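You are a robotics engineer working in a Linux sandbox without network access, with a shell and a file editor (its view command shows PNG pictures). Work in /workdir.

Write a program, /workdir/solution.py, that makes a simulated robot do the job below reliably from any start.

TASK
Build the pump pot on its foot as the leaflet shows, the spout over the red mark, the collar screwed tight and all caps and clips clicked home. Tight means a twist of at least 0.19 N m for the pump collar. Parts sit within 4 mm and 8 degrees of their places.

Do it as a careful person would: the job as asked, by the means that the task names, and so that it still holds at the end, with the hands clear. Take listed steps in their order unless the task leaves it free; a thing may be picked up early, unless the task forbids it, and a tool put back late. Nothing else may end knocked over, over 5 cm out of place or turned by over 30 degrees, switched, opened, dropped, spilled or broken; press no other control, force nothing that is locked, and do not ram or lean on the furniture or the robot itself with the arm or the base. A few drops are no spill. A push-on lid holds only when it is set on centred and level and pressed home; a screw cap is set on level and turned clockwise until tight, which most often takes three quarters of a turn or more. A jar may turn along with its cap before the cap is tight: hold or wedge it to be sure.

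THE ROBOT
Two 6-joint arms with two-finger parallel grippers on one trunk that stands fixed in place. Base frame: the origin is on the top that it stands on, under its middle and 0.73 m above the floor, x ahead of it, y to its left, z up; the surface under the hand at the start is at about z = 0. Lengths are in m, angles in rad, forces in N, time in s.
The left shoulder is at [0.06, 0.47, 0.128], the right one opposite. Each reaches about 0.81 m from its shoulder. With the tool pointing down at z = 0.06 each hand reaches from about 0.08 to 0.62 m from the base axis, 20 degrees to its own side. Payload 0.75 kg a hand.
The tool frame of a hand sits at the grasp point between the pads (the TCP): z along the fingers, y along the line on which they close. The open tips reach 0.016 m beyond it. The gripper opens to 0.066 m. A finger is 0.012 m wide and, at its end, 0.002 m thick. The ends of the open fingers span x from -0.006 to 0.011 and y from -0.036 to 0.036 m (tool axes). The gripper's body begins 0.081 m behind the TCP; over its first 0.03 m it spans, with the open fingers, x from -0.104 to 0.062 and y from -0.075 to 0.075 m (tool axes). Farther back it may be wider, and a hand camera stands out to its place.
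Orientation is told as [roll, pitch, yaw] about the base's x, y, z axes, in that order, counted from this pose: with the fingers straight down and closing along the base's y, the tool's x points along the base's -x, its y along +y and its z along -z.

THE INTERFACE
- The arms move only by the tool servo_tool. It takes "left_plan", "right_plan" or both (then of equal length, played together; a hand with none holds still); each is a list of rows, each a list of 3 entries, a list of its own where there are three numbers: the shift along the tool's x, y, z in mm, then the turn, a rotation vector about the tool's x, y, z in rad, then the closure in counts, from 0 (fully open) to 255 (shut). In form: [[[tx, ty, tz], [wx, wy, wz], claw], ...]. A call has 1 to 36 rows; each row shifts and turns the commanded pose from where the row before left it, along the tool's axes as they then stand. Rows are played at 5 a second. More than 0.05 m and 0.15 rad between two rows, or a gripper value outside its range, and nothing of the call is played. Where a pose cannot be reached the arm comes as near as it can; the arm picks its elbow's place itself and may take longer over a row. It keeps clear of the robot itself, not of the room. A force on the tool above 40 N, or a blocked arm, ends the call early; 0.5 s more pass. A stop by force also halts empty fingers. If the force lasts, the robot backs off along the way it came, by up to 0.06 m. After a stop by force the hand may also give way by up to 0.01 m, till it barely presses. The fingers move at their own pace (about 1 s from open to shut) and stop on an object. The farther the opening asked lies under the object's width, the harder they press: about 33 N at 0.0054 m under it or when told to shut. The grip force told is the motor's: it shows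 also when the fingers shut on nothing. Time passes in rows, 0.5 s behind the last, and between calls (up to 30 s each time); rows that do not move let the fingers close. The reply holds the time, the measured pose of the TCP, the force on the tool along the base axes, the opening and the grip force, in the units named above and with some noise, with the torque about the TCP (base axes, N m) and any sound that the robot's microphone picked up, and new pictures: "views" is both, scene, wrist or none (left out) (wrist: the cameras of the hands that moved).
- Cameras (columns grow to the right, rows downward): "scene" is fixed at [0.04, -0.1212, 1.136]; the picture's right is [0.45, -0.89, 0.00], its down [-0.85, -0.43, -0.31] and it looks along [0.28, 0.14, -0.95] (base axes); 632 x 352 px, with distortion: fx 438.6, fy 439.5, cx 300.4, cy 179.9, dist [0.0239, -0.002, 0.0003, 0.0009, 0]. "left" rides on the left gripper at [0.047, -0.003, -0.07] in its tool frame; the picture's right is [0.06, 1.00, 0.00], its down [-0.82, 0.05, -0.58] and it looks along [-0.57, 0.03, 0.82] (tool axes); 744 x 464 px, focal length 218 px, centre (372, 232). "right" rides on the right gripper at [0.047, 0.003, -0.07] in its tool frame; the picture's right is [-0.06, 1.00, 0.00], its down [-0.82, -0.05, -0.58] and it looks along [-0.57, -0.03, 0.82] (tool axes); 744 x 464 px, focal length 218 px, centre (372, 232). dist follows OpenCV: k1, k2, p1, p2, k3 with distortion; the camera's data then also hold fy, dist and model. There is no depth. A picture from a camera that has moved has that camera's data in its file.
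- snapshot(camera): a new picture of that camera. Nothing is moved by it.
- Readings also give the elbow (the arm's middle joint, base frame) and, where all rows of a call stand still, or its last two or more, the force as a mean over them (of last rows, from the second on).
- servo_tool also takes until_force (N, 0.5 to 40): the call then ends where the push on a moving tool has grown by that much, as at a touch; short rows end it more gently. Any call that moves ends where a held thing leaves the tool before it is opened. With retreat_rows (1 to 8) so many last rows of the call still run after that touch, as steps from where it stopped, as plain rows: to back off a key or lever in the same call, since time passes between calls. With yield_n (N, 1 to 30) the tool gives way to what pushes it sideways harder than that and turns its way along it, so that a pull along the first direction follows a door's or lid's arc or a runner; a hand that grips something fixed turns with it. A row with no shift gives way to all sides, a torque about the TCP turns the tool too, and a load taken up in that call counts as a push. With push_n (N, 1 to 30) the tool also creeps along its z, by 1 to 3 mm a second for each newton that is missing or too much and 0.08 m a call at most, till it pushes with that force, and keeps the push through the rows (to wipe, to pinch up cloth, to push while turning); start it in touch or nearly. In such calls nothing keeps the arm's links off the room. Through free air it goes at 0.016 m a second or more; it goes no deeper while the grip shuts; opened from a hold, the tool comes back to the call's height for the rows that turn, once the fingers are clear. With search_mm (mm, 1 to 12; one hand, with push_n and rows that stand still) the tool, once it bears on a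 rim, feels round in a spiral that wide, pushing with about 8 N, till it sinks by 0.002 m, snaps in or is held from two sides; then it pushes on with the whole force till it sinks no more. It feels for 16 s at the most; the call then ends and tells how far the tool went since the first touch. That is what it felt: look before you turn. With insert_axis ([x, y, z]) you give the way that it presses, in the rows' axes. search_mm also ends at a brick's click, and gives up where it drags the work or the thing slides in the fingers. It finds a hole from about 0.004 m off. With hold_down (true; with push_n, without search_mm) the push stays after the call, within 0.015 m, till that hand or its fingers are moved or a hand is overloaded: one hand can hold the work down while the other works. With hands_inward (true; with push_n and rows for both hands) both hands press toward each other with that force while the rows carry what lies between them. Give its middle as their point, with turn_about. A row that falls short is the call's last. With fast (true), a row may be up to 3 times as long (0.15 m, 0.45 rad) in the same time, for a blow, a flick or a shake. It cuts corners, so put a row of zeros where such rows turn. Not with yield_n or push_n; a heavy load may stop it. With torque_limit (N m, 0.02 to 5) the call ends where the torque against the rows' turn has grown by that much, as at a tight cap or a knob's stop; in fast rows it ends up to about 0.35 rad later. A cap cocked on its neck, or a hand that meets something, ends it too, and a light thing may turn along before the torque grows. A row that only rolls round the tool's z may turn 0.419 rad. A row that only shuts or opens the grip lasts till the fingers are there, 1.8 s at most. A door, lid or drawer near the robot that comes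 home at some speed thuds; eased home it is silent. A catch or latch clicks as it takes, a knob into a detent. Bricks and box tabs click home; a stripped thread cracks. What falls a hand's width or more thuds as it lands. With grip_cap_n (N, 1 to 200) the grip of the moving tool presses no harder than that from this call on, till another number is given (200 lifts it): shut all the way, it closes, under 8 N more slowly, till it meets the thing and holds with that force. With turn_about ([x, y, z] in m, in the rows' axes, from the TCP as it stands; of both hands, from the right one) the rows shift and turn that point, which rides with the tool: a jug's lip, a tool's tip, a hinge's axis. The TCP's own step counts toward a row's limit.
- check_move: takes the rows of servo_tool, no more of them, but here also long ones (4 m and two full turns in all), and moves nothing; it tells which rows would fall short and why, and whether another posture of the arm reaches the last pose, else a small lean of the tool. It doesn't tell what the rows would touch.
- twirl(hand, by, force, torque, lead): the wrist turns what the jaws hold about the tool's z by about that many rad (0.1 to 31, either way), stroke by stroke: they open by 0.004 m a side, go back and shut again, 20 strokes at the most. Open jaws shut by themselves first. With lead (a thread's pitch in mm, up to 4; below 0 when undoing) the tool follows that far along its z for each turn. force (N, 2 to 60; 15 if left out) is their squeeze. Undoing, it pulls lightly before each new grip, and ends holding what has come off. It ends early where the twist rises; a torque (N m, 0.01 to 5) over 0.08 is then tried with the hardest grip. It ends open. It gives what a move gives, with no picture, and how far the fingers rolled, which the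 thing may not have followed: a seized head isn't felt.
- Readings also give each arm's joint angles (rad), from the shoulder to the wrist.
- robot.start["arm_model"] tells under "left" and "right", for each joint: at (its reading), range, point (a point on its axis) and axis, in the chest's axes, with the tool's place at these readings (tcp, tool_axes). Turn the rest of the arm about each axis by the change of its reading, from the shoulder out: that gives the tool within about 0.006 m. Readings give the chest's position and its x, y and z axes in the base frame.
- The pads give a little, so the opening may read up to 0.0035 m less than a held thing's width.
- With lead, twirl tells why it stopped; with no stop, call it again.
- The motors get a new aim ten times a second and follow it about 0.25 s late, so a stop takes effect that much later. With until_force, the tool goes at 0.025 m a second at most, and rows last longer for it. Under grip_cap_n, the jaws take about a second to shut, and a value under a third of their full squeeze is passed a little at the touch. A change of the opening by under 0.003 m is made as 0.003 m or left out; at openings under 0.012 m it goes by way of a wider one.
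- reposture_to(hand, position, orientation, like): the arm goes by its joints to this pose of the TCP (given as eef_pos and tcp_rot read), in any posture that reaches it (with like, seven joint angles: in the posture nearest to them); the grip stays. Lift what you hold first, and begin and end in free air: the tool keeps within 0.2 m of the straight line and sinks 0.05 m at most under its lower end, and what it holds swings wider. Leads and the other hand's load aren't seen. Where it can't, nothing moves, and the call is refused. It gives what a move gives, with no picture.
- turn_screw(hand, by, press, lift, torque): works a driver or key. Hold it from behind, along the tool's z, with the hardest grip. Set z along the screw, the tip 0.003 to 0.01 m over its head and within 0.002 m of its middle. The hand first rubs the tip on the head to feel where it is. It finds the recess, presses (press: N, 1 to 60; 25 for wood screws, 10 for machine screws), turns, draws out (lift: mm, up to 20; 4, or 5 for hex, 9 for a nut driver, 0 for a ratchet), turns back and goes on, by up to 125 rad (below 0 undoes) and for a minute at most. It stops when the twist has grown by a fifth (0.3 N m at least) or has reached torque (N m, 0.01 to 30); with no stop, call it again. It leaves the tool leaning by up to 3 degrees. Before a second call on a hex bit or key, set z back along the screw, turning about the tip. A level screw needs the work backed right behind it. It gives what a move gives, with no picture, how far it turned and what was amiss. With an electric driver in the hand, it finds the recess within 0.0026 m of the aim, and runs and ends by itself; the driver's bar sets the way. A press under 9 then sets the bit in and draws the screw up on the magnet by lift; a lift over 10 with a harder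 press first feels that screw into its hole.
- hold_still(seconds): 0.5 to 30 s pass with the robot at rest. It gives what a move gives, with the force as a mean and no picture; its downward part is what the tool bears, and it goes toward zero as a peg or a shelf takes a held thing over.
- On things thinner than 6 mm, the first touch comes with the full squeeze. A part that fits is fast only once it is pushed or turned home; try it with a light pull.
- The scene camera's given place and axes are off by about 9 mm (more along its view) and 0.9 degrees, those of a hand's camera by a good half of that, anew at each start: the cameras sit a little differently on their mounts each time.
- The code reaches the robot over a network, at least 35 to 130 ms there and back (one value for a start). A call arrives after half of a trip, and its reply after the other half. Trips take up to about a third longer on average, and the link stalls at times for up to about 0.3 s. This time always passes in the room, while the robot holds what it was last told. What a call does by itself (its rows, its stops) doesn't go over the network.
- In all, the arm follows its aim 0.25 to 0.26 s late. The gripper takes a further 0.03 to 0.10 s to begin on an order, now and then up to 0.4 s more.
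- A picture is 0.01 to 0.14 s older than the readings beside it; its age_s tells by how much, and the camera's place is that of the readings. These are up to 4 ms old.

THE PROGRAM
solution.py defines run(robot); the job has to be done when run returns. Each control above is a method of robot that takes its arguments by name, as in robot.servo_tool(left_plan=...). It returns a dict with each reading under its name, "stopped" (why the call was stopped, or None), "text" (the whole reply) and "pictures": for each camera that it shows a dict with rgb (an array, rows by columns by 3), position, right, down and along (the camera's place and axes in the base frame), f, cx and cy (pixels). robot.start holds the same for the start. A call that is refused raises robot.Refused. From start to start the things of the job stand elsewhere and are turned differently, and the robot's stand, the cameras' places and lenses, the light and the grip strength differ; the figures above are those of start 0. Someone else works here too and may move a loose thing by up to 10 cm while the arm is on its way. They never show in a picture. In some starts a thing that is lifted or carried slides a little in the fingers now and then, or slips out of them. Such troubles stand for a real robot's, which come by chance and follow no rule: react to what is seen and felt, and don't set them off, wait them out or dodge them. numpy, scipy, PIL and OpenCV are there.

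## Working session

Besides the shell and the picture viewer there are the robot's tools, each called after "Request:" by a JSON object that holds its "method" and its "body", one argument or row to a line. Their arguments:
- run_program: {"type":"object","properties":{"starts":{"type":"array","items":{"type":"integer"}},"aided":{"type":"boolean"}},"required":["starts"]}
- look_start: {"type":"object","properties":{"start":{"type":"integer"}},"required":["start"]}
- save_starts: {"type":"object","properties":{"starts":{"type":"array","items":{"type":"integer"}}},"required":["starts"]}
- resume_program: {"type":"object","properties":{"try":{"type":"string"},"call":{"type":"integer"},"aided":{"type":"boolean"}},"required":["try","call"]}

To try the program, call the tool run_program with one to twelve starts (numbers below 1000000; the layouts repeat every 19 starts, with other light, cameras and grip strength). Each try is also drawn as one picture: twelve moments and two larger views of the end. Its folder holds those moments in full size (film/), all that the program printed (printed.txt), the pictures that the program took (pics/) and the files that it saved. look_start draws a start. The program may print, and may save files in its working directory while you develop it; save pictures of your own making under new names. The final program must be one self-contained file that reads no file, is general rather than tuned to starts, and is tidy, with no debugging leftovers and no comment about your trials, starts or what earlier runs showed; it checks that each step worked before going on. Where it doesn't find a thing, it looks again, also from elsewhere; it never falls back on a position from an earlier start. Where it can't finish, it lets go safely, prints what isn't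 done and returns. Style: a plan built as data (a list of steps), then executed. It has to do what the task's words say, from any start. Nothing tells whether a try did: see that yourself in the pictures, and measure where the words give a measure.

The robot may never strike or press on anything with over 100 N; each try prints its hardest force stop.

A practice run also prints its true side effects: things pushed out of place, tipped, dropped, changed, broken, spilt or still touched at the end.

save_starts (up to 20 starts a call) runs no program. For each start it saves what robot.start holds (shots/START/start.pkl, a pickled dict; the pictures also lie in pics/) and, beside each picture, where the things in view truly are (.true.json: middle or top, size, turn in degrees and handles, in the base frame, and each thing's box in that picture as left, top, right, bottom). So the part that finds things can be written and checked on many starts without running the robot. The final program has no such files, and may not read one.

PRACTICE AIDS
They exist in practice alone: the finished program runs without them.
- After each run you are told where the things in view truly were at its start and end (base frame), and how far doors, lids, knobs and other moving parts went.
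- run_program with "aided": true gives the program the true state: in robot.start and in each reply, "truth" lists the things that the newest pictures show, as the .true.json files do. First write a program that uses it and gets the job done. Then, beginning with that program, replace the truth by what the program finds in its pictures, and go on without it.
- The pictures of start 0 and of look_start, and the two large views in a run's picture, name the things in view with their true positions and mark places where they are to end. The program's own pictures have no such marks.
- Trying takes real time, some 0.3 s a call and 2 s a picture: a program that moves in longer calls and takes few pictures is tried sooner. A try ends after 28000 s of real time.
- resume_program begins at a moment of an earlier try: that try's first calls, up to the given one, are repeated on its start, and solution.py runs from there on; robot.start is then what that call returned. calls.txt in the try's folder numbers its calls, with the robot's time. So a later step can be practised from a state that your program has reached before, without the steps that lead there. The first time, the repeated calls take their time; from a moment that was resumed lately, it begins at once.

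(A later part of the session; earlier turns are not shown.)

```bash
cd /workdir; cat src/s2_parts.py src/s4_arm.py
```

```text
# ---------------------------------------------------------------- the parts

PAD = np.array([0.003, 0.0, 0.012])     # the point of the tool, just behind the fingertips, that a pinch is made at
FULL_OPEN = 0.0659


@dataclass
class Part:
    """A thing on the table. It stands on z = 0 of its own frame as it will stand in the pot."""
    shape: Shape
    colour: str
    pinches: tuple = ()     # (pose in the part with y along the closing line, width, pitches about that line)
    spins: int = 24         # in how many directions about its z it can be pinched
    keyed: bool = False     # whether its turn about z matters in the pot
    squeeze: float = 200    # the most force that it is held with; little for what is soft
    rests: tuple = (np.eye(4),)     # the poses in which it can lie on the table
    fallen: tuple = ()      # those in which it may lie besides, after a fall
    cues: tuple = ()        # what it is looked for by, besides its colour
    alike: tuple = ()       # other poses that it can be taken in: end for end, or leant over by the closing fingers
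    rise: float = 0.012     # how far it is lifted straight up
    weak_pinches: tuple = ()        # those that only do to move it to a better place
    tippy: bool = False     # whether it is stood on the table only as a last resort
    key: str = ""           # the colour of its blocks, if only they show how it is turned
    grooved: bool = False   # whether only its grooves tell which end is its top

    def __post_init__(self):
        spun = turn(Z, np.arange(self.spins) * 2 * np.pi / self.spins)
        kinds = [(at, width, pitch) for at, width, pitches in [*self.pinches, *self.weak_pinches]
                 for pitch in np.radians(pitches)]
        self.grasps = np.array([spun @ at @ turn(Y, np.pi + pitch) @ shift(*-PAD) for at, _, pitch in kinds])
        self.widths = np.array([width for _, width, _ in kinds])
        self.slants = np.array([pitch for _, _, pitch in kinds])
        self.weak = np.where(np.arange(len(kinds)) < sum(len(pinch[2]) for pinch in self.pinches), 0, np.inf)[:, None]


def across(z, diameter, most=45):
    return [(shift(z=z / 1000), diameter / 1000, range(-most, most + 1, 15))]


def by_wall(z, radius, most=45):
    return [(shift(0, side * radius / 1000, z / 1000), 0.003, range(-most, most + 1, 15)) for side in (-1, 1)]


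def spout_sides(y, z):
    return [(shift(0, y / 1000, z / 1000) @ turn(Z, side * np.pi / 2), 0.0134, range(-45, 46, 15)) for side in (-1, 1)]


def hoop(inner, outer, height):
    return [(inner, 0), (outer - 0.7, 0), (outer, 0.9), (outer, height - 1), (outer - 0.8, height), (inner, height)]


def lying(height, lean, along):
    """The pose of a part whose z leans by so many degrees, with the point so far along it at that height."""
    return shift(z=height / 1000) @ turn(Y, np.radians(lean)) @ shift(z=-along / 1000)


def end_for_end(height):
    return (shift(z=height / 1000) @ turn(X, np.pi),)


def mirrored(*blocks):
    return [[(side * x, y, z) for x, y, z in block] for block in blocks for side in (-1, 1)]


FOOT = Shape([(0, 0), (60, 0), (60, 6.5), (59.2, 7.6), (12, 7.6), (12, 13), (10.5, 14.5), (4.9, 14.5), (4.9, 29.7),
              (3.5, 31.5), (0, 31.5)], [[(x, y, z) for x, y in ((-11, -58), (11, -58), (0, -72)) for z in (0, 8)]])
PAN = Shape([(5.5, 0), (57.3, 0), (58, 1), (58, 27), (57.3, 28), (56, 28), (54.7, 26.5), (54.7, 4), (5.5, 4)])
LINER = Shape([(0, 0), (20.9, 0), (32.6, 8.4), (40.9, 17.6), (43.8, 29.4), (43.8, 86), (40.9, 98.6), (33.8, 108.6),
               (21, 113.4), (21, 133.7), (17.1, 133.7), (17.1, 108.6), (0, 108.6)])
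SHOULDER = Shape([(55, 0), (58, 0), (58, 19.3), (56.4, 22.5), (28.2, 22.5), (28.2, 82.2), (25.9, 82.2), (25.9, 22.5),
                  (21.2, 22.5), (21.2, 19.5), (55, 19.5)],
                 mirrored(box(7.8, 10.7, -52.4, -31.1, 22.5, 31.2), box(35.7, 39, -10.5, 10.5, 22.5, 34.8),
                          box(49.1, 52.4, -10.5, 10.5, 22.5, 34.8), box(39, 49.1, 7.8, 10.5, 22.5, 34.8),
                          box(39, 49.1, -10.5, -7.8, 22.5, 34.8)))
RISER = Shape([(0, 0), (4, 0), (4, 104.7), (12.7, 104.7), (16, 108.1), (16, 119.1), (23.3, 119.1), (23.3, 132.2),
               (22.4, 133), (0, 133)])
SPOUT = Shape(blocks=[prism([(26.7, 0), (26.7, 18.5), (-12, 18.5), (-26.7, 7.1), (-26.7, 0)], 6.7)])
BELLOWS = Shape([(11.9, 0), (23, 0), (24.5, 1.5), (24.5, 25.5), (23.6, 27.7), (13.4, 27.7), (11.9, 26)])
SPRING = Shape([(8.3, 0.7), (9.1, 0.7), (10.3, 1.9), (10.3, 25.1), (9.1, 26.3), (8.3, 26.3)])
PLATE = Shape([(0, 0), (24.7, 0), (24.7, 3.7), (15, 3.7), (15, 26.1), (13.5, 27.7), (0, 27.7)])
COLLAR = Shape([(29, 0), (31.9, 0), (31.9, 8.7), (27.9, 11.2), (27.9, 21.3), (15.6, 21.3), (15.6, 19), (26, 19),
                (29, 9)])
PRESS_CAP = Shape([(0, 0), (20.9, 0), (20.9, 11.4), (18.4, 13.7), (0, 13.7)])
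HANDLE = Shape(blocks=mirrored(box(39.4, 48.9, -6.1, 6.1, 0, 115.6))
               + [prism([(-6.1, 115.6), (6.1, 115.6), (6.1, 126), (4.1, 128), (-4.1, 128), (-6.1, 126)], 48.9)])
HOLDER = Shape(blocks=[box(-57.9, 57.9, -19.8, 19.8, 0, 7)]
               + mirrored(box(30.3, 57.9, 8.3, 17.7, 7, 33), box(30.3, 57.9, -17.7, -8.3, 7, 33)))
STAND = Shape([(0, 0), (35.6, 0), (35.6, 7.5), (34.6, 8.5), (11, 8.5), (11, 68.3), (10, 69.3), (6.6, 69.3),
               (4.6, 67.3), (4.6, 8.5), (0, 8.5)])

SHELF = Shape(blocks=[box(0, 12, -224, 224, 124, 136), box(24, 90, -218, -206, 0, 124), box(24, 90, 206, 218, 0, 124)])

JACKET_PINCHES = [(shift(-way * aside, side * 0.0527, z), 0.003, [way * pitch]) for way in (-1, 1) for side in (-1, 1)
                  for aside, z, pitch in ((0.004, 0.122, 38), (0.007, 0.126, 47), (0.008, 0.1285, 55))]
JACKET_PINCHES += [(end_for_end(130)[0] @ at, *rest) for at, *rest in JACKET_PINCHES + by_wall(116, 52.7, 30)]
RISER_PINCHES = [(shift(z=z), 0.008, (-135, -120, -105, -90, -75, -60, -45, 45, 60, 75, 90, 105, 120, 135)) for z in (0.09, 0.055)]
SPOUT_PINCHES = [(turn(Z, half) @ shift(0.0038 * np.sin(np.radians(pitch)), 0, 0.0048 + 0.0038 * np.cos(np.radians(pitch))),
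                   0.0534, [pitch]) for half in (0, np.pi) for slant in (30, 38, 45, 52, 60, 120, 128, 135, 142, 150)
                 for pitch in (-slant, slant)]
SPOUT_PINCHES += [(shift(0, 0.004, 0.0092) @ turn(Y, side * np.pi / 2) @ turn(Z, half * np.pi / 2) @ shift(z=0.002), 0.0185,
                   (-60, -52, -45, -38, -30, -15, 0, 15, 30, 38, 45, 52, 60)) for side in (-1, 1) for half in (-1, 1)]
SPOUT_PINCHES += spout_sides(-4, 12)

PARTS = {
    "foot": Part(FOOT, "black", keyed=True, key="red"),
    "ball ring": Part(Shape(hoop(12.6, 28, 8)), "yellow", across(6.5, 56, 30)),
    "bottom pan": Part(PAN, "cream", by_wall(14, 56.1, 30)),
    "pivot cap": Part(Shape(hoop(0, 9, 16)), "gold", across(9, 18, 90), fallen=(lying(9, 90, 8),)),
    "liner seat": Part(Shape([(9.7, 0), (29, 0), (29, 22.8), (9.7, 17.8)]), "orange", across(14, 58), squeeze=9),
    "glass liner": Part(LINER, "metal", across(121, 42, 90), fallen=(lying(43.8, 90, 60),)),
    "steel jacket": Part(Shape([(51.3, 0), (54, 0), (54, 130), (51.3, 130)]), "metal", by_wall(116, 52.7, 30),
                         rests=(np.eye(4), lying(54, 90, 65)), grooved=True, cues=("bright",),
                         weak_pinches=JACKET_PINCHES),
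    "trim band": Part(Shape(hoop(55, 58.3, 16)), "red", by_wall(13.5, 56.6, 15)),
    "neck seal": Part(Shape(hoop(22.4, 27.8, 8)), "blue", by_wall(7.5, 25.1, 15)),
    "shoulder": Part(SHOULDER, "cream", across(66, 56.4), keyed=True, key="cream"),
    "riser tube": Part(RISER, "black", across(127, 46.6, 90), weak_pinches=RISER_PINCHES, rests=(lying(13.6, 80.8, 67),), cues=("metal",)),
    "spout": Part(SPOUT, "black", spout_sides(10, 15.5), weak_pinches=SPOUT_PINCHES, spins=1, keyed=True,
                  rests=(np.eye(4), lying(6.7, 90, 9), lying(6.7, -90, 9))),
    "bellows": Part(BELLOWS, "white", across(23, 49, 90), squeeze=12, fallen=(lying(24.5, 90, 14),)),
    "spring": Part(SPRING, "metal", across(21, 21.4, 90), fallen=(lying(10.7, 90, 13.5),), alike=end_for_end(27)),
    "push plate": Part(PLATE, "tan", across(20, 30)),
    "collar": Part(COLLAR, "black", across(16.5, 60, 30)),
    "press cap": Part(PRESS_CAP, "red", across(7.5, 41.8)),
    "handle": Part(HANDLE, "black", [(shift(z=0.123), 0.0122, range(-60, -14, 5))], spins=2, rise=0.034, tippy=True,
                   alike=tuple(shift(z=0.013) @ turn(X, lean) @ shift(z=-0.013) for lean in (-0.11, 0.11))),
    "handle holder": Part(HOLDER, "wood", spins=2),
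    "shelf": Part(SHELF, "wood"),
    "riser stand": Part(STAND, "metal"),
    "tower": Part(SHOULDER, "cream", [(shift(z=0.055), 0.0564, (-90, -80, -70, 70, 80, 90))]),
}


# ---------------------------------------------------------------- the arms

UPPER_ARM, UPPER_BEND, FOREARM, HAND = np.hypot(0.3, 0.06), np.arctan2(0.06, 0.3), 0.3, 0.2
JOINT_LOW = np.array([-2.9, -1.7, 0.42, -2.93, 0.22, -2.93])        # the wrist is never straightened
JOINT_HIGH = np.array([2.9, 1.15, 3.0, 2.93, 2.08, 2.93])
STIFFNESS = np.array([170.0, 230.0, 300.0, 60.0, 80.0, 20.0])                       # N m / rad
FRICTION = np.array([1.5, 16, 5.5, 1.5, 5, 2]) / 1000       # how far a moving joint lags behind its aim
SAG = np.array([0, -5, 0, 2, 0, 0]) / 1000
NEAR_ENOUGH = np.array([1.5, 4, 3, 3, 3, 4]) / 1000
SHUT, EMPTY = 255, 0.0013        # the closure of a grip, and the width under which it holds nothing
ROLL_PITCH_YAW_ZERO = np.diag([-1.0, 1.0, -1.0])


def hand_balls(width):
    """Balls (x, y, z, radius) that fill the hand, with the room that each piece of it is to be given."""
    balls = [(x, y, z, 0.008) for x in (-0.012, 0.011) for y in np.linspace(-0.071, 0.071, 10) for z in (-0.079, -0.091)]
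    balls += [(0.047, 0, -0.079, 0.019), (-0.085, 0, -0.114, 0.035), (-0.05, 0, -0.118, 0.027), (-0.028, 0, -0.086, 0.02),
              (-0.016, 0, -0.116, 0.034), (-0.01, 0, -0.157, 0.046), (0, 0, -0.2, 0.047)]
    for back in (0.002, 0.007, 0.014, 0.024, 0.038, 0.054, 0.07, 0.083):
        inner, outer = 0.07 * back, min(0.44 * back + 0.0005, 0.028)
        radius = (outer - inner) / 2
        low, high = max(-0.0021 - 0.36 * back, -0.029), min(0.0083 + 0.24 * back, 0.026)
        balls += [(x, side * (width / 2 + inner + radius), 0.016 - back, radius + 0.03 * back)
                  for side in (-1, 1) for x in np.linspace(low + radius, high - radius, 3)]
    return np.array(balls)


class Arm:
    """One arm. Its joint angles q are those that it reads; poses are true ones, by way of the calibration."""

    def __init__(self, robot, side):
        self.robot, self.side = robot, side
        self.sign = -1 if side == "left" else 1
        self.shoulder = np.array([0.06, -0.47 * self.sign, 0.128])
        self.home = np.array([0.0, -0.35, 1.75, 0.0, 1.55, 0.0])
        self.errors = np.zeros(17)      # joint offsets, tilt and shift of the base, turn and shift of the camera
        self.sag, self.way = SAG.copy(), np.zeros(6)
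        self.read(robot.start)
        self.aim, self.claw = self.q.copy(), 0
        self.mount = inv(self.links(self.q)[2]) @ camera_pose(robot.start["pictures"][side])
        self.table = None               # the colour of the table to its camera
        self.clicks = 0                 # how many were heard while it moved
        self.barred = []                # postures that the robot would not take it to

    # ---- kinematics

    def links(self, q):
        """The poses of upper arm, forearm and tool of an arm without errors."""
        q = np.moveaxis(q, -1, 0)
        upper = shift(*self.shoulder) @ turn(Z, self.sign * q[0]) @ turn(Y, q[1])
        fore = upper @ shift(0.06, 0, 0.3) @ turn(Y, q[2])
        wrist = turn(Z, self.sign * q[3]) @ turn(Y, q[4]) @ turn(Z, self.sign * q[5])
        return upper, fore, fore @ shift(z=FOREARM) @ wrist @ shift(z=HAND)

    def solve(self, T):
        """The joint angles of an arm without errors; NaN where T is out of reach."""
        wrist = T[..., :3, 3] - T[..., :3, 2] * HAND - self.shoulder
        heading = np.arctan2(wrist[..., 1], wrist[..., 0])
        cosine = ((wrist ** 2).sum(-1) - UPPER_ARM ** 2 - FOREARM ** 2) / (2 * UPPER_ARM * FOREARM)
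        bend = np.arccos(np.clip(cosine, -1, 1))
        lean = (np.arctan2(norm(wrist[..., :2]), wrist[..., 2])
                - np.arctan2(FOREARM * np.sin(bend), UPPER_ARM + FOREARM * np.cos(bend)))
        M = turn(Y, -lean - bend) @ turn(Z, -heading) @ T
        roll = self.sign * np.arctan2(M[..., 1, 2], M[..., 0, 2])
        spin = self.sign * np.arctan2(M[..., 2, 1], -M[..., 2, 0])
        q = np.stack([self.sign * heading, lean - UPPER_BEND, bend + UPPER_BEND, roll,
                      np.arccos(np.clip(M[..., 2, 2], -1, 1)), spin], -1)
        return np.where((abs(cosine) < 1)[..., None], q, np.nan)

    def base(self, errors):
        return shift(*self.shoulder) @ twist(np.r_[errors[6:8], 0, errors[8:11]]) @ shift(*-self.shoulder)

    def tool(self, q=None, errors=None):
        q, errors = self.q if q is None else q, self.errors if errors is None else errors
        return self.base(errors) @ self.links(q + errors[:6])[2]

    def lens(self, errors=None):
        """The camera in the tool's frame."""
        return self.mount @ twist((self.errors if errors is None else errors)[11:])

    def joints(self, T):
        """The joint angles that bring the tool to T; NaN where there are none."""
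        q = self.solve(inv(self.base(self.errors)) @ T) - self.errors[:6]
        return np.where(((q > JOINT_LOW) & (q < JOINT_HIGH)).all(-1)[..., None], q, np.nan)

    def balls(self, q, in_hand):
        """The middles and radii of balls that fill the arm and those given in the tool's frame."""
        upper, fore, tool = (self.base(self.errors) @ link for link in self.links(q + self.errors[:6]))
        on_upper = np.array([(0, 0, 0.12, 0.05), (0, 0, 0.19, 0.045), (0, 0, 0.25, 0.045), (0, 0, 0.3, 0.05)])
        on_fore = np.c_[np.zeros((6, 2)), np.linspace(0, 0.25, 6), (0.06, 0.05, 0.04, 0.04, 0.045, 0.045)]
        sets = ((upper, on_upper), (fore, on_fore), (tool, in_hand))
        middles = [balls[:, :3] @ np.swapaxes(T[..., :3, :3], -1, -2) + T[..., None, :3, 3] for T, balls in sets]
        return np.concatenate(middles, -2), np.concatenate([balls[:, 3] for _, balls in sets])

    def give(self, point, wrench):
        """How far the aim has to lie beyond the joints for the tool to exert a torque and force at a point."""
        T = self.tool()
        motions = [untwist(shift(*-point) @ self.tool(self.q + step) @ inv(T) @ shift(*point)) / 1e-4
                   for step in np.eye(6) * 1e-4]
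        return np.array(motions) @ wrench / STIFFNESS

    # ---- motion

    def read(self, reply):
        rotation = Rotation.from_euler("xyz", reply[self.side + "_tcp_rot"]).as_matrix() @ ROLL_PITCH_YAW_ZERO
        coarse = np.array(reply[self.side + "_joint angles"])[[0, 1, 3, 4, 5, 6]]
        fine = self.solve(pose(rotation, reply[self.side + "_eef_pos"]))
        self.q = fine if abs(fine - coarse).max() < 0.03 else coarse
        self.width = reply[self.side + "_width"]
        self.force = np.array(reply[self.side + "_force"])
        self.torque = np.array(reply[self.side + "_ft_torque"])

    def play(self, aims, again=4, **options):
        """Sends the motors through a list of joint aims, one row each unless they lie too far apart."""
        qs = [self.aim]
        for aim in aims:
            step = abs(aim - qs[-1])
            count = int(max(step.sum() / 0.14, step @ [0.8, 0.8, 0.5, 0.2, 0.2, 0] / 0.048)) + 1
            move = untwist(inv(self.links(qs[-1])[2]) @ self.links(aim)[2])
            if norm(move[:3]) < 0.145 and norm(move[3:]) < 0.048 and step.max() < 0.16:
                count = 1
            qs.extend(np.linspace(qs[-1], aim, count + 1)[1:])
        poses = self.links(np.array(qs))[2]
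        moves = [untwist(inv(a) @ b) for a, b in zip(poses, poses[1:])]
        rows = [[(move[3:] * 1000).tolist(), move[:3].tolist(), self.claw] for move in moves]
        for first in range(0, len(rows), 36):
            plan = {self.side + "_plan": rows[first:first + 36]}
            if len(rows) > 4 and "hand would fall short" in self.robot.check_move(**plan)["text"]:
                self.barred.append(qs[-1])
                raise NoWay(f"the {self.side} arm cannot go that way")
            reply = self.robot.servo_tool(**plan, **options)
            self.read(reply)
            self.aim = qs[min(first + 36, len(rows))]
            self.clicks += sum(line.count("snap") + line.count("click")
                               for line in reply["text"].splitlines() if line.startswith("heard"))
            if reply["stopped"]:
                self.aim = self.q.copy()
                if "left the tool" not in reply["text"] or not again:
                    raise Trouble(f"the {self.side} arm was stopped: {reply['stopped']}")
                self.play([self.aim], again // 2)       # a soft part may only seem to have left: the width tells
                return self.play(qs[min(norm(qs - self.q).argmin() + 1, len(rows)):], again - 1, **options)
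            if "out of reach" in reply["text"] or abs(self.q - self.aim).max() > 0.15:
                self.aim = self.q + self.sag + self.way * FRICTION
                raise Trouble(f"the {self.side} arm did not get where it was sent")
            if self.claw == SHUT and self.width < EMPTY:
                self.claw -= 1
                raise Trouble(f"the {self.side} hand is empty")
        return reply

    def travel(self, waypoints, pace=1.0):
        """Goes through joint angles, gently at both ends, leading each joint by the lag of its friction."""
        path = np.vstack([np.linspace(a, b, 21)[:-1] for a, b in zip([self.q] + waypoints, waypoints)] + waypoints[-1:])
        tools = self.links(path)[2]
        effort = np.maximum(norm(np.diff(tools[:, :3, 3], axis=0)) / 0.04, norm(np.diff(path, axis=0)) / 0.13) / pace
        done = np.r_[0, np.cumsum(effort + 1e-9)]
        count = int(done[-1] + min(done[-1] * 2, 3)) + 1
        speed = np.minimum(np.minimum(np.arange(count) + 1, np.arange(count, 0, -1) * 0.7), 3)
        marks = np.cumsum(speed) / speed.sum() * done[-1]
        qs = np.array([np.interp(marks, done, column) for column in path.T]).T
        aims = []
        for before, q in zip(np.vstack([self.q, qs]), qs):
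            self.way = np.where(abs(q - before) > NEAR_ENOUGH / count, np.sign(q - before), self.way)
            aims.append(q + self.sag + self.way * FRICTION)
        self.play(aims)

    def learn(self, wanted, gain):
        self.sag = np.clip(self.sag + gain * np.clip(wanted - self.q, -0.008, 0.008), SAG - 0.035, SAG + 0.035)

    def reach(self, T):
        q = self.joints(T)
        if np.isnan(q).any():
            raise NoWay(f"the {self.side} arm cannot reach that far")
        return q

    def glide(self, T, pace=0.5):
        """Moves the tool to T along a straight line."""
        start = self.tool()
        move = untwist(inv(start) @ T)
        count = int(max(norm(move[3:]) / 0.015, norm(move[:3]) / 0.1)) + 1
        qs = [self.reach(start @ twist(move * (k + 1) / count)) for k in range(count)]
        if abs(np.diff([self.q] + qs, axis=0)).max() > 0.8:
            raise NoWay(f"the {self.side} wrist would have to swing round")
        self.travel(qs, pace)
        self.learn(qs[-1], 0.3)

    def nudge(self, T, gain=0.5, beyond=0.0):
        """One small step toward T; in free air it learns how the joints sag."""
        wanted = self.reach(T)
        moving = abs(wanted - self.q) > NEAR_ENOUGH
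        self.way = np.where(moving, np.sign(wanted - self.q), self.way)
        self.play([wanted + self.sag + self.way * FRICTION + beyond])
        self.learn(wanted, gain * (moving | (FRICTION < 0.003)))

    def settle(self, T, point=PAD, within=0.0005, tries=8):
        """Nudges till a point of the tool lies where it does at T."""
        for attempt in range(tries):
            now = self.tool()
            miss = apply(T, point) - apply(now, point)
            if max(norm(miss * [1, 1, 0.4]), 0.06 * norm(untwist(inv(now) @ T)[:3])) < within * (1 + attempt / 8):
                break
            self.nudge(T)

    def jaws(self, width, squeeze=200):
        self.claw = int(np.clip(round(SHUT * (1 - width / FULL_OPEN)), 0, SHUT))
        self.play([self.aim], grip_cap_n=squeeze)
```

```bash
cd /workdir; cat src/s1_geom.py src/s3_see.py
```

```text
"""Builds the pump pot on its foot, in the order of the leaflet.

The arms first look over the table; the parts that they see also calibrate the arms and their cameras.
Then the steps of PLAN are carried out: each part is found, taken, measured in the hand, set in its place
and checked there. Poses are 4 x 4 matrices in the base frame; lengths are in m, those of shapes in mm.
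"""
from contextlib import suppress
from copy import copy
from dataclasses import dataclass

import cv2
import numpy as np
from scipy.optimize import least_squares
from scipy.spatial import ConvexHull
from scipy.spatial.transform import Rotation

UP = np.array([0.0, 0.0, 1.0])
X, Y, Z = 0, 1, 2
RANDOM = np.random.default_rng(0)


class Trouble(Exception):
    """Something did not go as meant."""


class NoWay(Trouble):
    """An arm cannot get where it is wanted; it has not moved."""


class NoRoom(NoWay):
    """A hand has no room where it would have to let a part go."""


# ---------------------------------------------------------------- geometry

def norm(v):
    return np.sqrt((v * v).sum(-1))


def unit(v):
    return v / np.maximum(norm(v), 1e-12)[..., None]


def pose(rotation=np.eye(3), position=(0, 0, 0)):
    T = np.eye(4)
    T[:3, :3], T[:3, 3] = rotation, position
    return T


def shift(x=0.0, y=0.0, z=0.0):
    return pose(position=(x, y, z))


def turn(axis, angle):
    """The turn about one of the axes X, Y, Z; an array of angles gives an array of poses."""
    i, j = (axis + 1) % 3, (axis + 2) % 3
    T = np.zeros(np.shape(angle) + (4, 4))
    T[..., axis, axis] = T[..., 3, 3] = 1
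    T[..., i, i] = T[..., j, j] = np.cos(angle)
    T[..., j, i] = np.sin(angle)
    T[..., i, j] = -T[..., j, i]
    return T


def inv(T):
    return np.linalg.inv(T)


def apply(T, points):
    return points @ T[:3, :3].T + T[:3, 3]


def twist(x):
    """The pose of a rotation vector and a shift, given as six numbers."""
    return pose(Rotation.from_rotvec(x[:3]).as_matrix(), x[3:])


def untwist(T):
    return np.r_[Rotation.from_matrix(T[:3, :3]).as_rotvec(), T[:3, 3]]


def tilt_of(T):
    return np.arccos(np.clip(T[2, 2], -1, 1))


def yaw_of(T):
    return np.arctan2(T[1, 0] - T[0, 1], T[0, 0] + T[1, 1])


def wrap(angle):
    return (angle + np.pi) % (2 * np.pi) - np.pi


# ---------------------------------------------------------------- shapes

def box(x0, x1, y0, y1, z0, z1):
    return [(x, y, z) for x in (x0, x1) for y in (y0, y1) for z in (z0, z1)]


def prism(outline, half_width):
    return [(x, y, z) for x in (-half_width, half_width) for y, z in outline]


class Shape:
    """A profile of (r, z) points, anticlockwise, turned about z, and convex blocks given by their corners."""

    def __init__(self, profile=(), blocks=()):
        self.profile = np.array(profile, float).reshape(-1, 2) / 1000
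        self.sides = np.roll(self.profile, -1, 0) - self.profile
        self.normals = unit(self.sides[:, ::-1] * [1, -1])
        self.blocks = [np.array(corners, float) / 1000 for corners in blocks]
        self.planes, self.lines = [], []
        for corners in self.blocks:
            hull = ConvexHull(corners)
            self.planes.append(np.unique(hull.equations.round(6), axis=0))
            for face, neighbours in enumerate(hull.neighbors):
                for k, other in enumerate(neighbours):
                    n0, n1 = hull.equations[[face, other], :3]
                    if other > face and n0 @ n1 < 0.99:
                        self.lines.append((*corners[np.delete(hull.simplices[face], k)], n0, n1))
        self.points = np.vstack(self.blocks + [self.wire(0.022)])
        ring = turn(Z, np.arange(16) * np.pi / 8)[:, :3, :3]
        self.pieces = [np.linspace(b[:, None], b, 6).reshape(-1, 3) for b in self.blocks]
        self.pieces += [(ring @ [[r0, r1], [0, 0], [z0, z1]]).swapaxes(1, 2).reshape(-1, 3) for (r0, z0), (r1, z1)
                                     in zip(self.profile, self.profile + self.sides) if z1 > z0]
        self.low, self.high = self.points.min(0), self.points.max(0)
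        self.middle = (self.low + self.high) / 2
        self.radius = norm(self.points - self.middle).max()

    def wire(self, step):
        """Points spread over the turned surface and along the edges of the blocks."""
        points = [np.linspace(a, b, int(norm(b - a) / step) + 2) for a, b, _, _ in self.lines]
        for start, side in zip(self.profile, self.sides):
            for r, z in np.linspace(start, start + side, int(norm(side) / step) + 1, endpoint=False):
                angles = np.linspace(0, 2 * np.pi, 4 * int(1.6 * r / step + 1.6), endpoint=False)
                points.append(np.c_[r * np.cos(angles), r * np.sin(angles), z + 0 * angles])
        return np.vstack(points)

    def distance(self, points):
        """How far the points lie outside the shape."""
        nearest = np.full(len(points), np.inf)
        if len(self.profile):
            r = np.hypot(points[:, :1], points[:, 1:2]) - self.profile[:, 0]
            z = points[:, 2:] - self.profile[:, 1]
            dr, dz = self.sides.T
            along = np.clip((r * dr + z * dz) / (dr * dr + dz * dz), 0, 1)
            crossed = ((z < 0) != (z < dz)) & ((r * dz < z * dr) == (dz > 0))
            nearest = np.hypot(r - along * dr, z - along * dz).min(1) * (1 - 2 * (crossed.sum(1) % 2))
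        for planes in self.planes:
            beyond = points @ planes[:, :3].T + planes[:, 3]
            nearest = np.minimum(nearest, beyond.max(1))
        return nearest

    def hides(self, eye, points):
        """Which of the points the shape hides from the eye."""
        rays = points - eye
        hidden = np.zeros(len(points), bool)
        if len(self.profile):
            a, b = self.normals.T
            c = (self.normals * self.profile).sum(1) - b * eye[2]
            e = b * rays[:, 2:]
            square = a * a * (rays[:, :2] ** 2).sum(1)[:, None] - e * e
            square = np.where(abs(square) < 1e-16, 1e-16, square)
            linear = a * a * (rays[:, :2] @ eye[:2])[:, None] + c * e
            root = linear ** 2 - square * (a * a * (eye[:2] @ eye[:2]) - c * c)
            for sign in (-1, 1):
                t = (sign * np.sqrt(np.maximum(root, 0)) - linear) / square
                r = np.hypot(eye[0] + t * rays[:, :1], eye[1] + t * rays[:, 1:2]) - self.profile[:, 0]
                z = eye[2] + t * rays[:, 2:] - self.profile[:, 1]
                along = (r * self.sides[:, 0] + z * self.sides[:, 1]) / (self.sides ** 2).sum(1)
                on_side = (root > -1e-16) & (along >= 0) & (along <= 1) & (abs(r * a + z * b) < 1e-5)
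                hidden |= (on_side & (t > 0) & (t < 1)).any(1)
        for planes in self.planes:
            slope = rays @ planes[:, :3].T
            t = -(planes[:, :3] @ eye + planes[:, 3]) / np.where(abs(slope) < 1e-12, 1e-12, slope)
            hidden |= np.where(slope < 0, t, 0).max(1, initial=0) < np.where(slope >= 0, t, 1).min(1, initial=1)
        return hidden

    def edges(self, eye, step):
        """Points on the edges that the eye sees, their tangents and normals, and which lie on the outline."""
        found = []

        def add(points, *vectors):
            found.append([points] + [np.broadcast_to(v, points.shape) for v in vectors])

        def shares(length):
            count = int(length / step + 0.6)
            return (np.arange(count)[:, None] + 0.5) / max(count, 1)

        away, bearing = np.hypot(eye[0], eye[1]), np.arctan2(eye[1], eye[0])
        for i, (r, z) in enumerate(self.profile):
            n0, n1, side = self.normals[i - 1], self.normals[i], self.sides[i]
            if r > 0:
                angles = bearing + np.linspace(0, 2 * np.pi, int(2 * np.pi * r / step) + 6, endpoint=False)
                out = np.c_[np.cos(angles), np.sin(angles), 0 * angles]
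                add(out * r + UP * z, out[:, [1, 0, 2]] * [-1, 1, 0], out * n0[0] + UP * n0[1],
                    out * n1[0] + UP * n1[1])
            grazing = n1[0] * r - n1[1] * (eye[2] - z)
            if abs(grazing) < abs(n1[0]) * away and r + side[0] / 2 > 0:
                line = self.profile[i] + shares(norm(side)) * side
                for sign in (-1, 1):
                    angle = bearing + sign * np.arccos(grazing / n1[0] / away)
                    out = np.array([np.cos(angle), np.sin(angle), 0])
                    normal, lean = out * n1[0] + UP * n1[1], unit(eye - out * r - UP * z) * 0.3
                    add(line[:, :1] * out + line[:, 1:] * UP, unit(out * side[0] + UP * side[1]),
                        normal + lean, normal - lean)
        for a, b, n0, n1 in self.lines:
            add(a + shares(norm(b - a)) * (b - a), unit(b - a), n0, n1)
        points, tangents, n0, n1 = (np.concatenate(column) for column in zip(*found))
        facing0, facing1 = ((n * (eye - points)).sum(1) > 0 for n in (n0, n1))
        normals, outline = unit(n0 + n1), facing0 != facing1
        keep = outline | (facing0 & ((n0 * n1).sum(1) < 0.85))
        keep[keep] = ~self.hides(eye, points[keep] + normals[keep] * 2e-4)
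        return points[keep], tangents[keep], normals[keep], outline[keep]


# ---------------------------------------------------------------- pictures

SWELL = 0.5     # pixels
SPHERE = unit(np.array([p for p in np.ndindex(3, 3, 3) if p != (1, 1, 1)]) - 1.0)


def fingertips(width):
    """The front half of the two fingers, in the tool's frame."""
    half = width * 500
    return Shape(blocks=[[(x, side * half, 16) for x in (-2.1, 8.3)]
                         + [(x, side * (half + y), -32) for x in (-16.6, 17.9) for y in (3.4, 21)] for side in (-1, 1)])


def finger_backs(width):
    half = width * 500
    return Shape(blocks=[[(x, side * (half + y), z) for z, xs, ys in ((-30, (-17, 18), (2.5, 22)),
                                                                      (-52, (-28, 29), (4.5, 29)),
                                                                      (-62, (-28, 29), (5, 29)))
                          for x in xs for y in ys] for side in (-1, 1)])


def camera_pose(picture):
    axes = np.c_[picture["right"], picture["down"], picture["along"]]
    return pose(Rotation.from_matrix(axes).as_matrix(), picture["position"])


class View:
    """A picture of an arm's camera, the pose T of that camera, and the pixels that the robot itself leaves free."""

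    def __init__(self, picture, arm, balls):
        self.rgb, self.f = picture["rgb"], picture["f"]
        self.centre = np.array([picture["cx"], picture["cy"]]) - 0.5
        self.arm, self.q, self.width, self.balls = arm, arm.q, arm.width, balls
        self.shades = None
        self.orient()

    def orient(self):
        """Places the camera by the arm's calibration as it now stands."""
        self.tool = self.arm.tool(self.q)
        self.T = self.tool @ self.arm.lens()
        self.own = [(fingertips(self.width + 0.001), self.tool)]
        self.free = np.pad(np.ones_like(self.rgb[8:, 8:, 0]), 4)
        for corners in finger_backs(self.width).blocks:
            self.mask(apply(self.tool, corners))
        for *middle, radius in self.balls:
            self.mask(middle + SPHERE * radius)

    def pixels(self, local):
        return local[..., :2] / np.maximum(local[..., 2:], 1e-3) * self.f + self.centre

    def project(self, points):
        return self.pixels(apply(inv(self.T), points))

    def mask(self, points):
        """Takes the convex hull of the points out of the free pixels."""
        local = apply(inv(self.T), points)
        if (local[:, 2] > 0.004).sum() > 2:
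            corners = np.clip(self.pixels(local[local[:, 2] > 0.004]), -3e4, 3e4).astype(np.int32)
            cv2.fillConvexPoly(self.free, cv2.convexHull(corners), 0)

    def without(self, things):
        """The same view with the pixels of these things taken out."""
        view = copy(self)
        view.free = np.ones_like(self.free)
        for shape, T in things:
            for piece in shape.pieces:
                view.mask(apply(T, piece))
        view.free = self.free & cv2.erode(view.free, np.ones((5, 5), np.uint8))
        return view

    def pick(self, image, uv):
        rows, columns = self.free.shape
        return image[np.clip(uv[..., 1] + 0.5, 0, rows - 1).astype(int), np.clip(uv[..., 0] + 0.5, 0, columns - 1).astype(int)]

    def sees(self, uv):
        return self.pick(self.free, uv) > 0

    def outline(self, shape, T, others=(), spacing=3.0):
        """Where the edges of a shape at T show: points in the base frame, their pixels and normals there."""
        M = inv(self.T) @ T
        eye = inv(M)[:3, 3]
        step = spacing * max(norm(eye - shape.middle), 0.06) / self.f
        points, tangents, normals, rim = shape.edges(eye, step)
        local = apply(M, points)
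        uv = self.pixels(local)
        keep = (local[:, 2] > 0.01) & self.sees(uv)
        middle = apply(T, shape.middle) - self.T[:3, 3]
        for other, at in list(others) + self.own:
            there = apply(at, other.middle) - self.T[:3, 3]
            nearest = middle * np.clip(there @ middle / (middle @ middle), 0, 1)
            if keep.any() and norm(there - nearest) < other.radius + shape.radius:
                into = inv(at) @ T
                keep[keep] = ~other.hides(apply(into, eye), apply(into, points[keep] + normals[keep] * 5e-4))
        points, tangents, normals, rim, local, uv = (a[keep] for a in (points, tangents, normals, rim, local, uv))
        across_edge = unit(self.pixels(local + tangents @ M[:3, :3].T * 1e-4) - uv)[:, ::-1] * [1, -1]
        outward = self.pixels(local + normals @ M[:3, :3].T * 1e-4) - uv
        across_edge *= np.where((outward * across_edge).sum(1) < 0, -1, 1)[:, None]
        return apply(T, points), uv, across_edge, rim

    def sample(self, image, uv):
        flat = uv.reshape(len(uv), -1, 2).astype(np.float32)
        values = cv2.remap(image, flat, None, cv2.INTER_CUBIC, borderMode=cv2.BORDER_REPLICATE)
        return values.reshape(uv.shape[:-1] + image.shape[2:])

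    def steps(self, uv, normals, reach):
        """The steps in colour along each normal, every half pixel out to the reach: offsets and strengths."""
        d = np.arange(-reach - 1.25, reach + 1.3, 0.5)
        beside = np.array([-1.3, 0, 1.3])[:, None] * (normals[:, ::-1] * [1, -1])[:, None, None]
        colours = self.sample(self.rgb.astype(np.float32),
                              uv[:, None, None] + d[:, None, None] * normals[:, None, None] + beside).mean(2)
        rise = norm(colours[:, 3:] - colours[:, :-3])
        before, here, after = rise[:, :-2], rise[:, 1:-1], rise[:, 2:]
        peak = (here > before) & (here >= after)
        offsets = d[1:-4] + 0.75 + 0.25 * peak * (before - after) / np.minimum(before - 2 * here + after, -1e-6)
        contrast = here / (6 + 0.1 * colours.mean(2)[:, 2:-3])
        return offsets, peak * contrast ** 2 / (1 + contrast ** 2)

    def gradients(self, points, normals):
        """How many pixels each edge point moves along its normal for a shift of 1 m along each base axis."""
        local = apply(inv(self.T), points)
        slope = np.c_[normals, -(normals * local[:, :2]).sum(1) / local[:, 2]] * self.f / local[:, 2:]
        return slope @ self.T[:3, :3].T


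def nearest_steps(offsets, strengths, blur):
    """For every place along each normal: the step that draws an edge there most, and its strength."""
    count = offsets.shape[1]
    best, drawn, strength = np.zeros(offsets.shape), offsets.copy(), np.zeros(offsets.shape)
    for k in range(-min(int(5 * blur), count - 1), min(int(5 * blur), count - 1) + 1):
        here, there = np.s_[:, max(-k, 0):count - max(k, 0)], np.s_[:, max(k, 0):count + min(k, 0)]
        pull = strengths[there] * np.exp(-0.5 * (k / 2 / blur) ** 2)
        wins = pull > best[here]
        for table, value in ((best, pull), (drawn, offsets[there]), (strength, strengths[there])):
            np.copyto(table[here], value, where=wins)
    return drawn, strength


@dataclass
class Fit:
    T: np.ndarray
    match: float = 0.0      # the share of the edges that the pictures bear out
    count: int = 0          # how many edge points were in view
    swell: float = 0.0      # by how many pixels the outline shows wider than the shape's
    colour: float = 0.0     # the share of them that have the part's colour

    @property
    def quality(self):
        return self.match * self.colour


def fit(shape, T, views, spread, frame=None, others=()):
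    """Moves a shape from T till its edges lie on those of the pictures.

    The spread says how far it may be off: three turns and three shifts in the given frame, or in the base's axes
    about its middle. Many guesses are drawn to the edges together, and the best one is kept. The outline may also
    swell a little, as blur makes it, so that the size that a thing shows in does not count for too much.
    """
    frame = pose(position=apply(T, shape.middle)) if frame is None else frame
    spread, state, result = np.r_[spread, SWELL], np.zeros(7), Fit(T)
    for guesses, scatter, farthest in ((150, 1.0, 36), (40, 0.3, 10), (1, 0.0, 4), (1, 0.0, 3)):
        moved, swell = frame @ twist((state * spread)[:6]), state[6] * SWELL
        seen = [(view, *view.outline(shape, moved @ inv(frame) @ T, others, 4.5 if guesses > 1 else 3.0))
                for view in views]
        seen = [(view, points, uv + swell * rim[:, None] * normals, normals, rim)
                for view, points, uv, normals, rim in seen if len(points) > 3]
        if not seen:
            return Fit(T)
        slopes = np.vstack([view.gradients(points, normals) for view, points, _, normals, _ in seen]) @ frame[:3, :3]
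        levers = (np.vstack([entry[1] for entry in seen]) - moved[:3, 3]) @ frame[:3, :3]
        J = np.c_[np.cross(levers, slopes), slopes, np.concatenate([entry[4] for entry in seen])] * spread
        reach = int(np.clip(2.5 * scatter * np.percentile(norm(J), 90) + 3, 3, farthest))
        offsets, strengths = map(np.vstack, zip(*(view.steps(uv, n, reach) for view, _, uv, n, _ in seen)))
        trust = min(1.0, 60 / len(J))
        tried = RANDOM.normal(0, scatter, (guesses, 7))
        tried[0] = 0
        products, rows = (J[:, :, None] * J[:, None]).reshape(-1, 49), np.arange(len(J))
        for blur in (min(reach / 4, 4.0), min(reach / 5, 2.2), 1.2 if guesses > 1 else 0.8):
            drawn, strength = nearest_steps(offsets, strengths, blur)
            for _ in range(3):
                at = tried @ J.T
                column = np.clip(2 * (at + reach) + 0.5, 0, 4 * reach).astype(int)
                miss = drawn[rows, column] - at
                weight = strength[rows, column] * np.exp(-0.5 * (miss / blur) ** 2)
                score = weight.sum(1) * trust - 0.5 * ((state + tried) ** 2).sum(1)
                gain = trust * 2 / blur ** 2
                tried = tried + np.linalg.solve((weight @ products).reshape(-1, 7, 7) * gain + np.eye(7),
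                                                ((weight * miss) @ J * gain - state - tried)[..., None])[..., 0]
        state = state + tried[score.argmax()]
        result = Fit(frame @ twist((state * spread)[:6]) @ inv(frame) @ T, weight[score.argmax()].mean(), len(J),
                     state[6] * SWELL)
    return result
```

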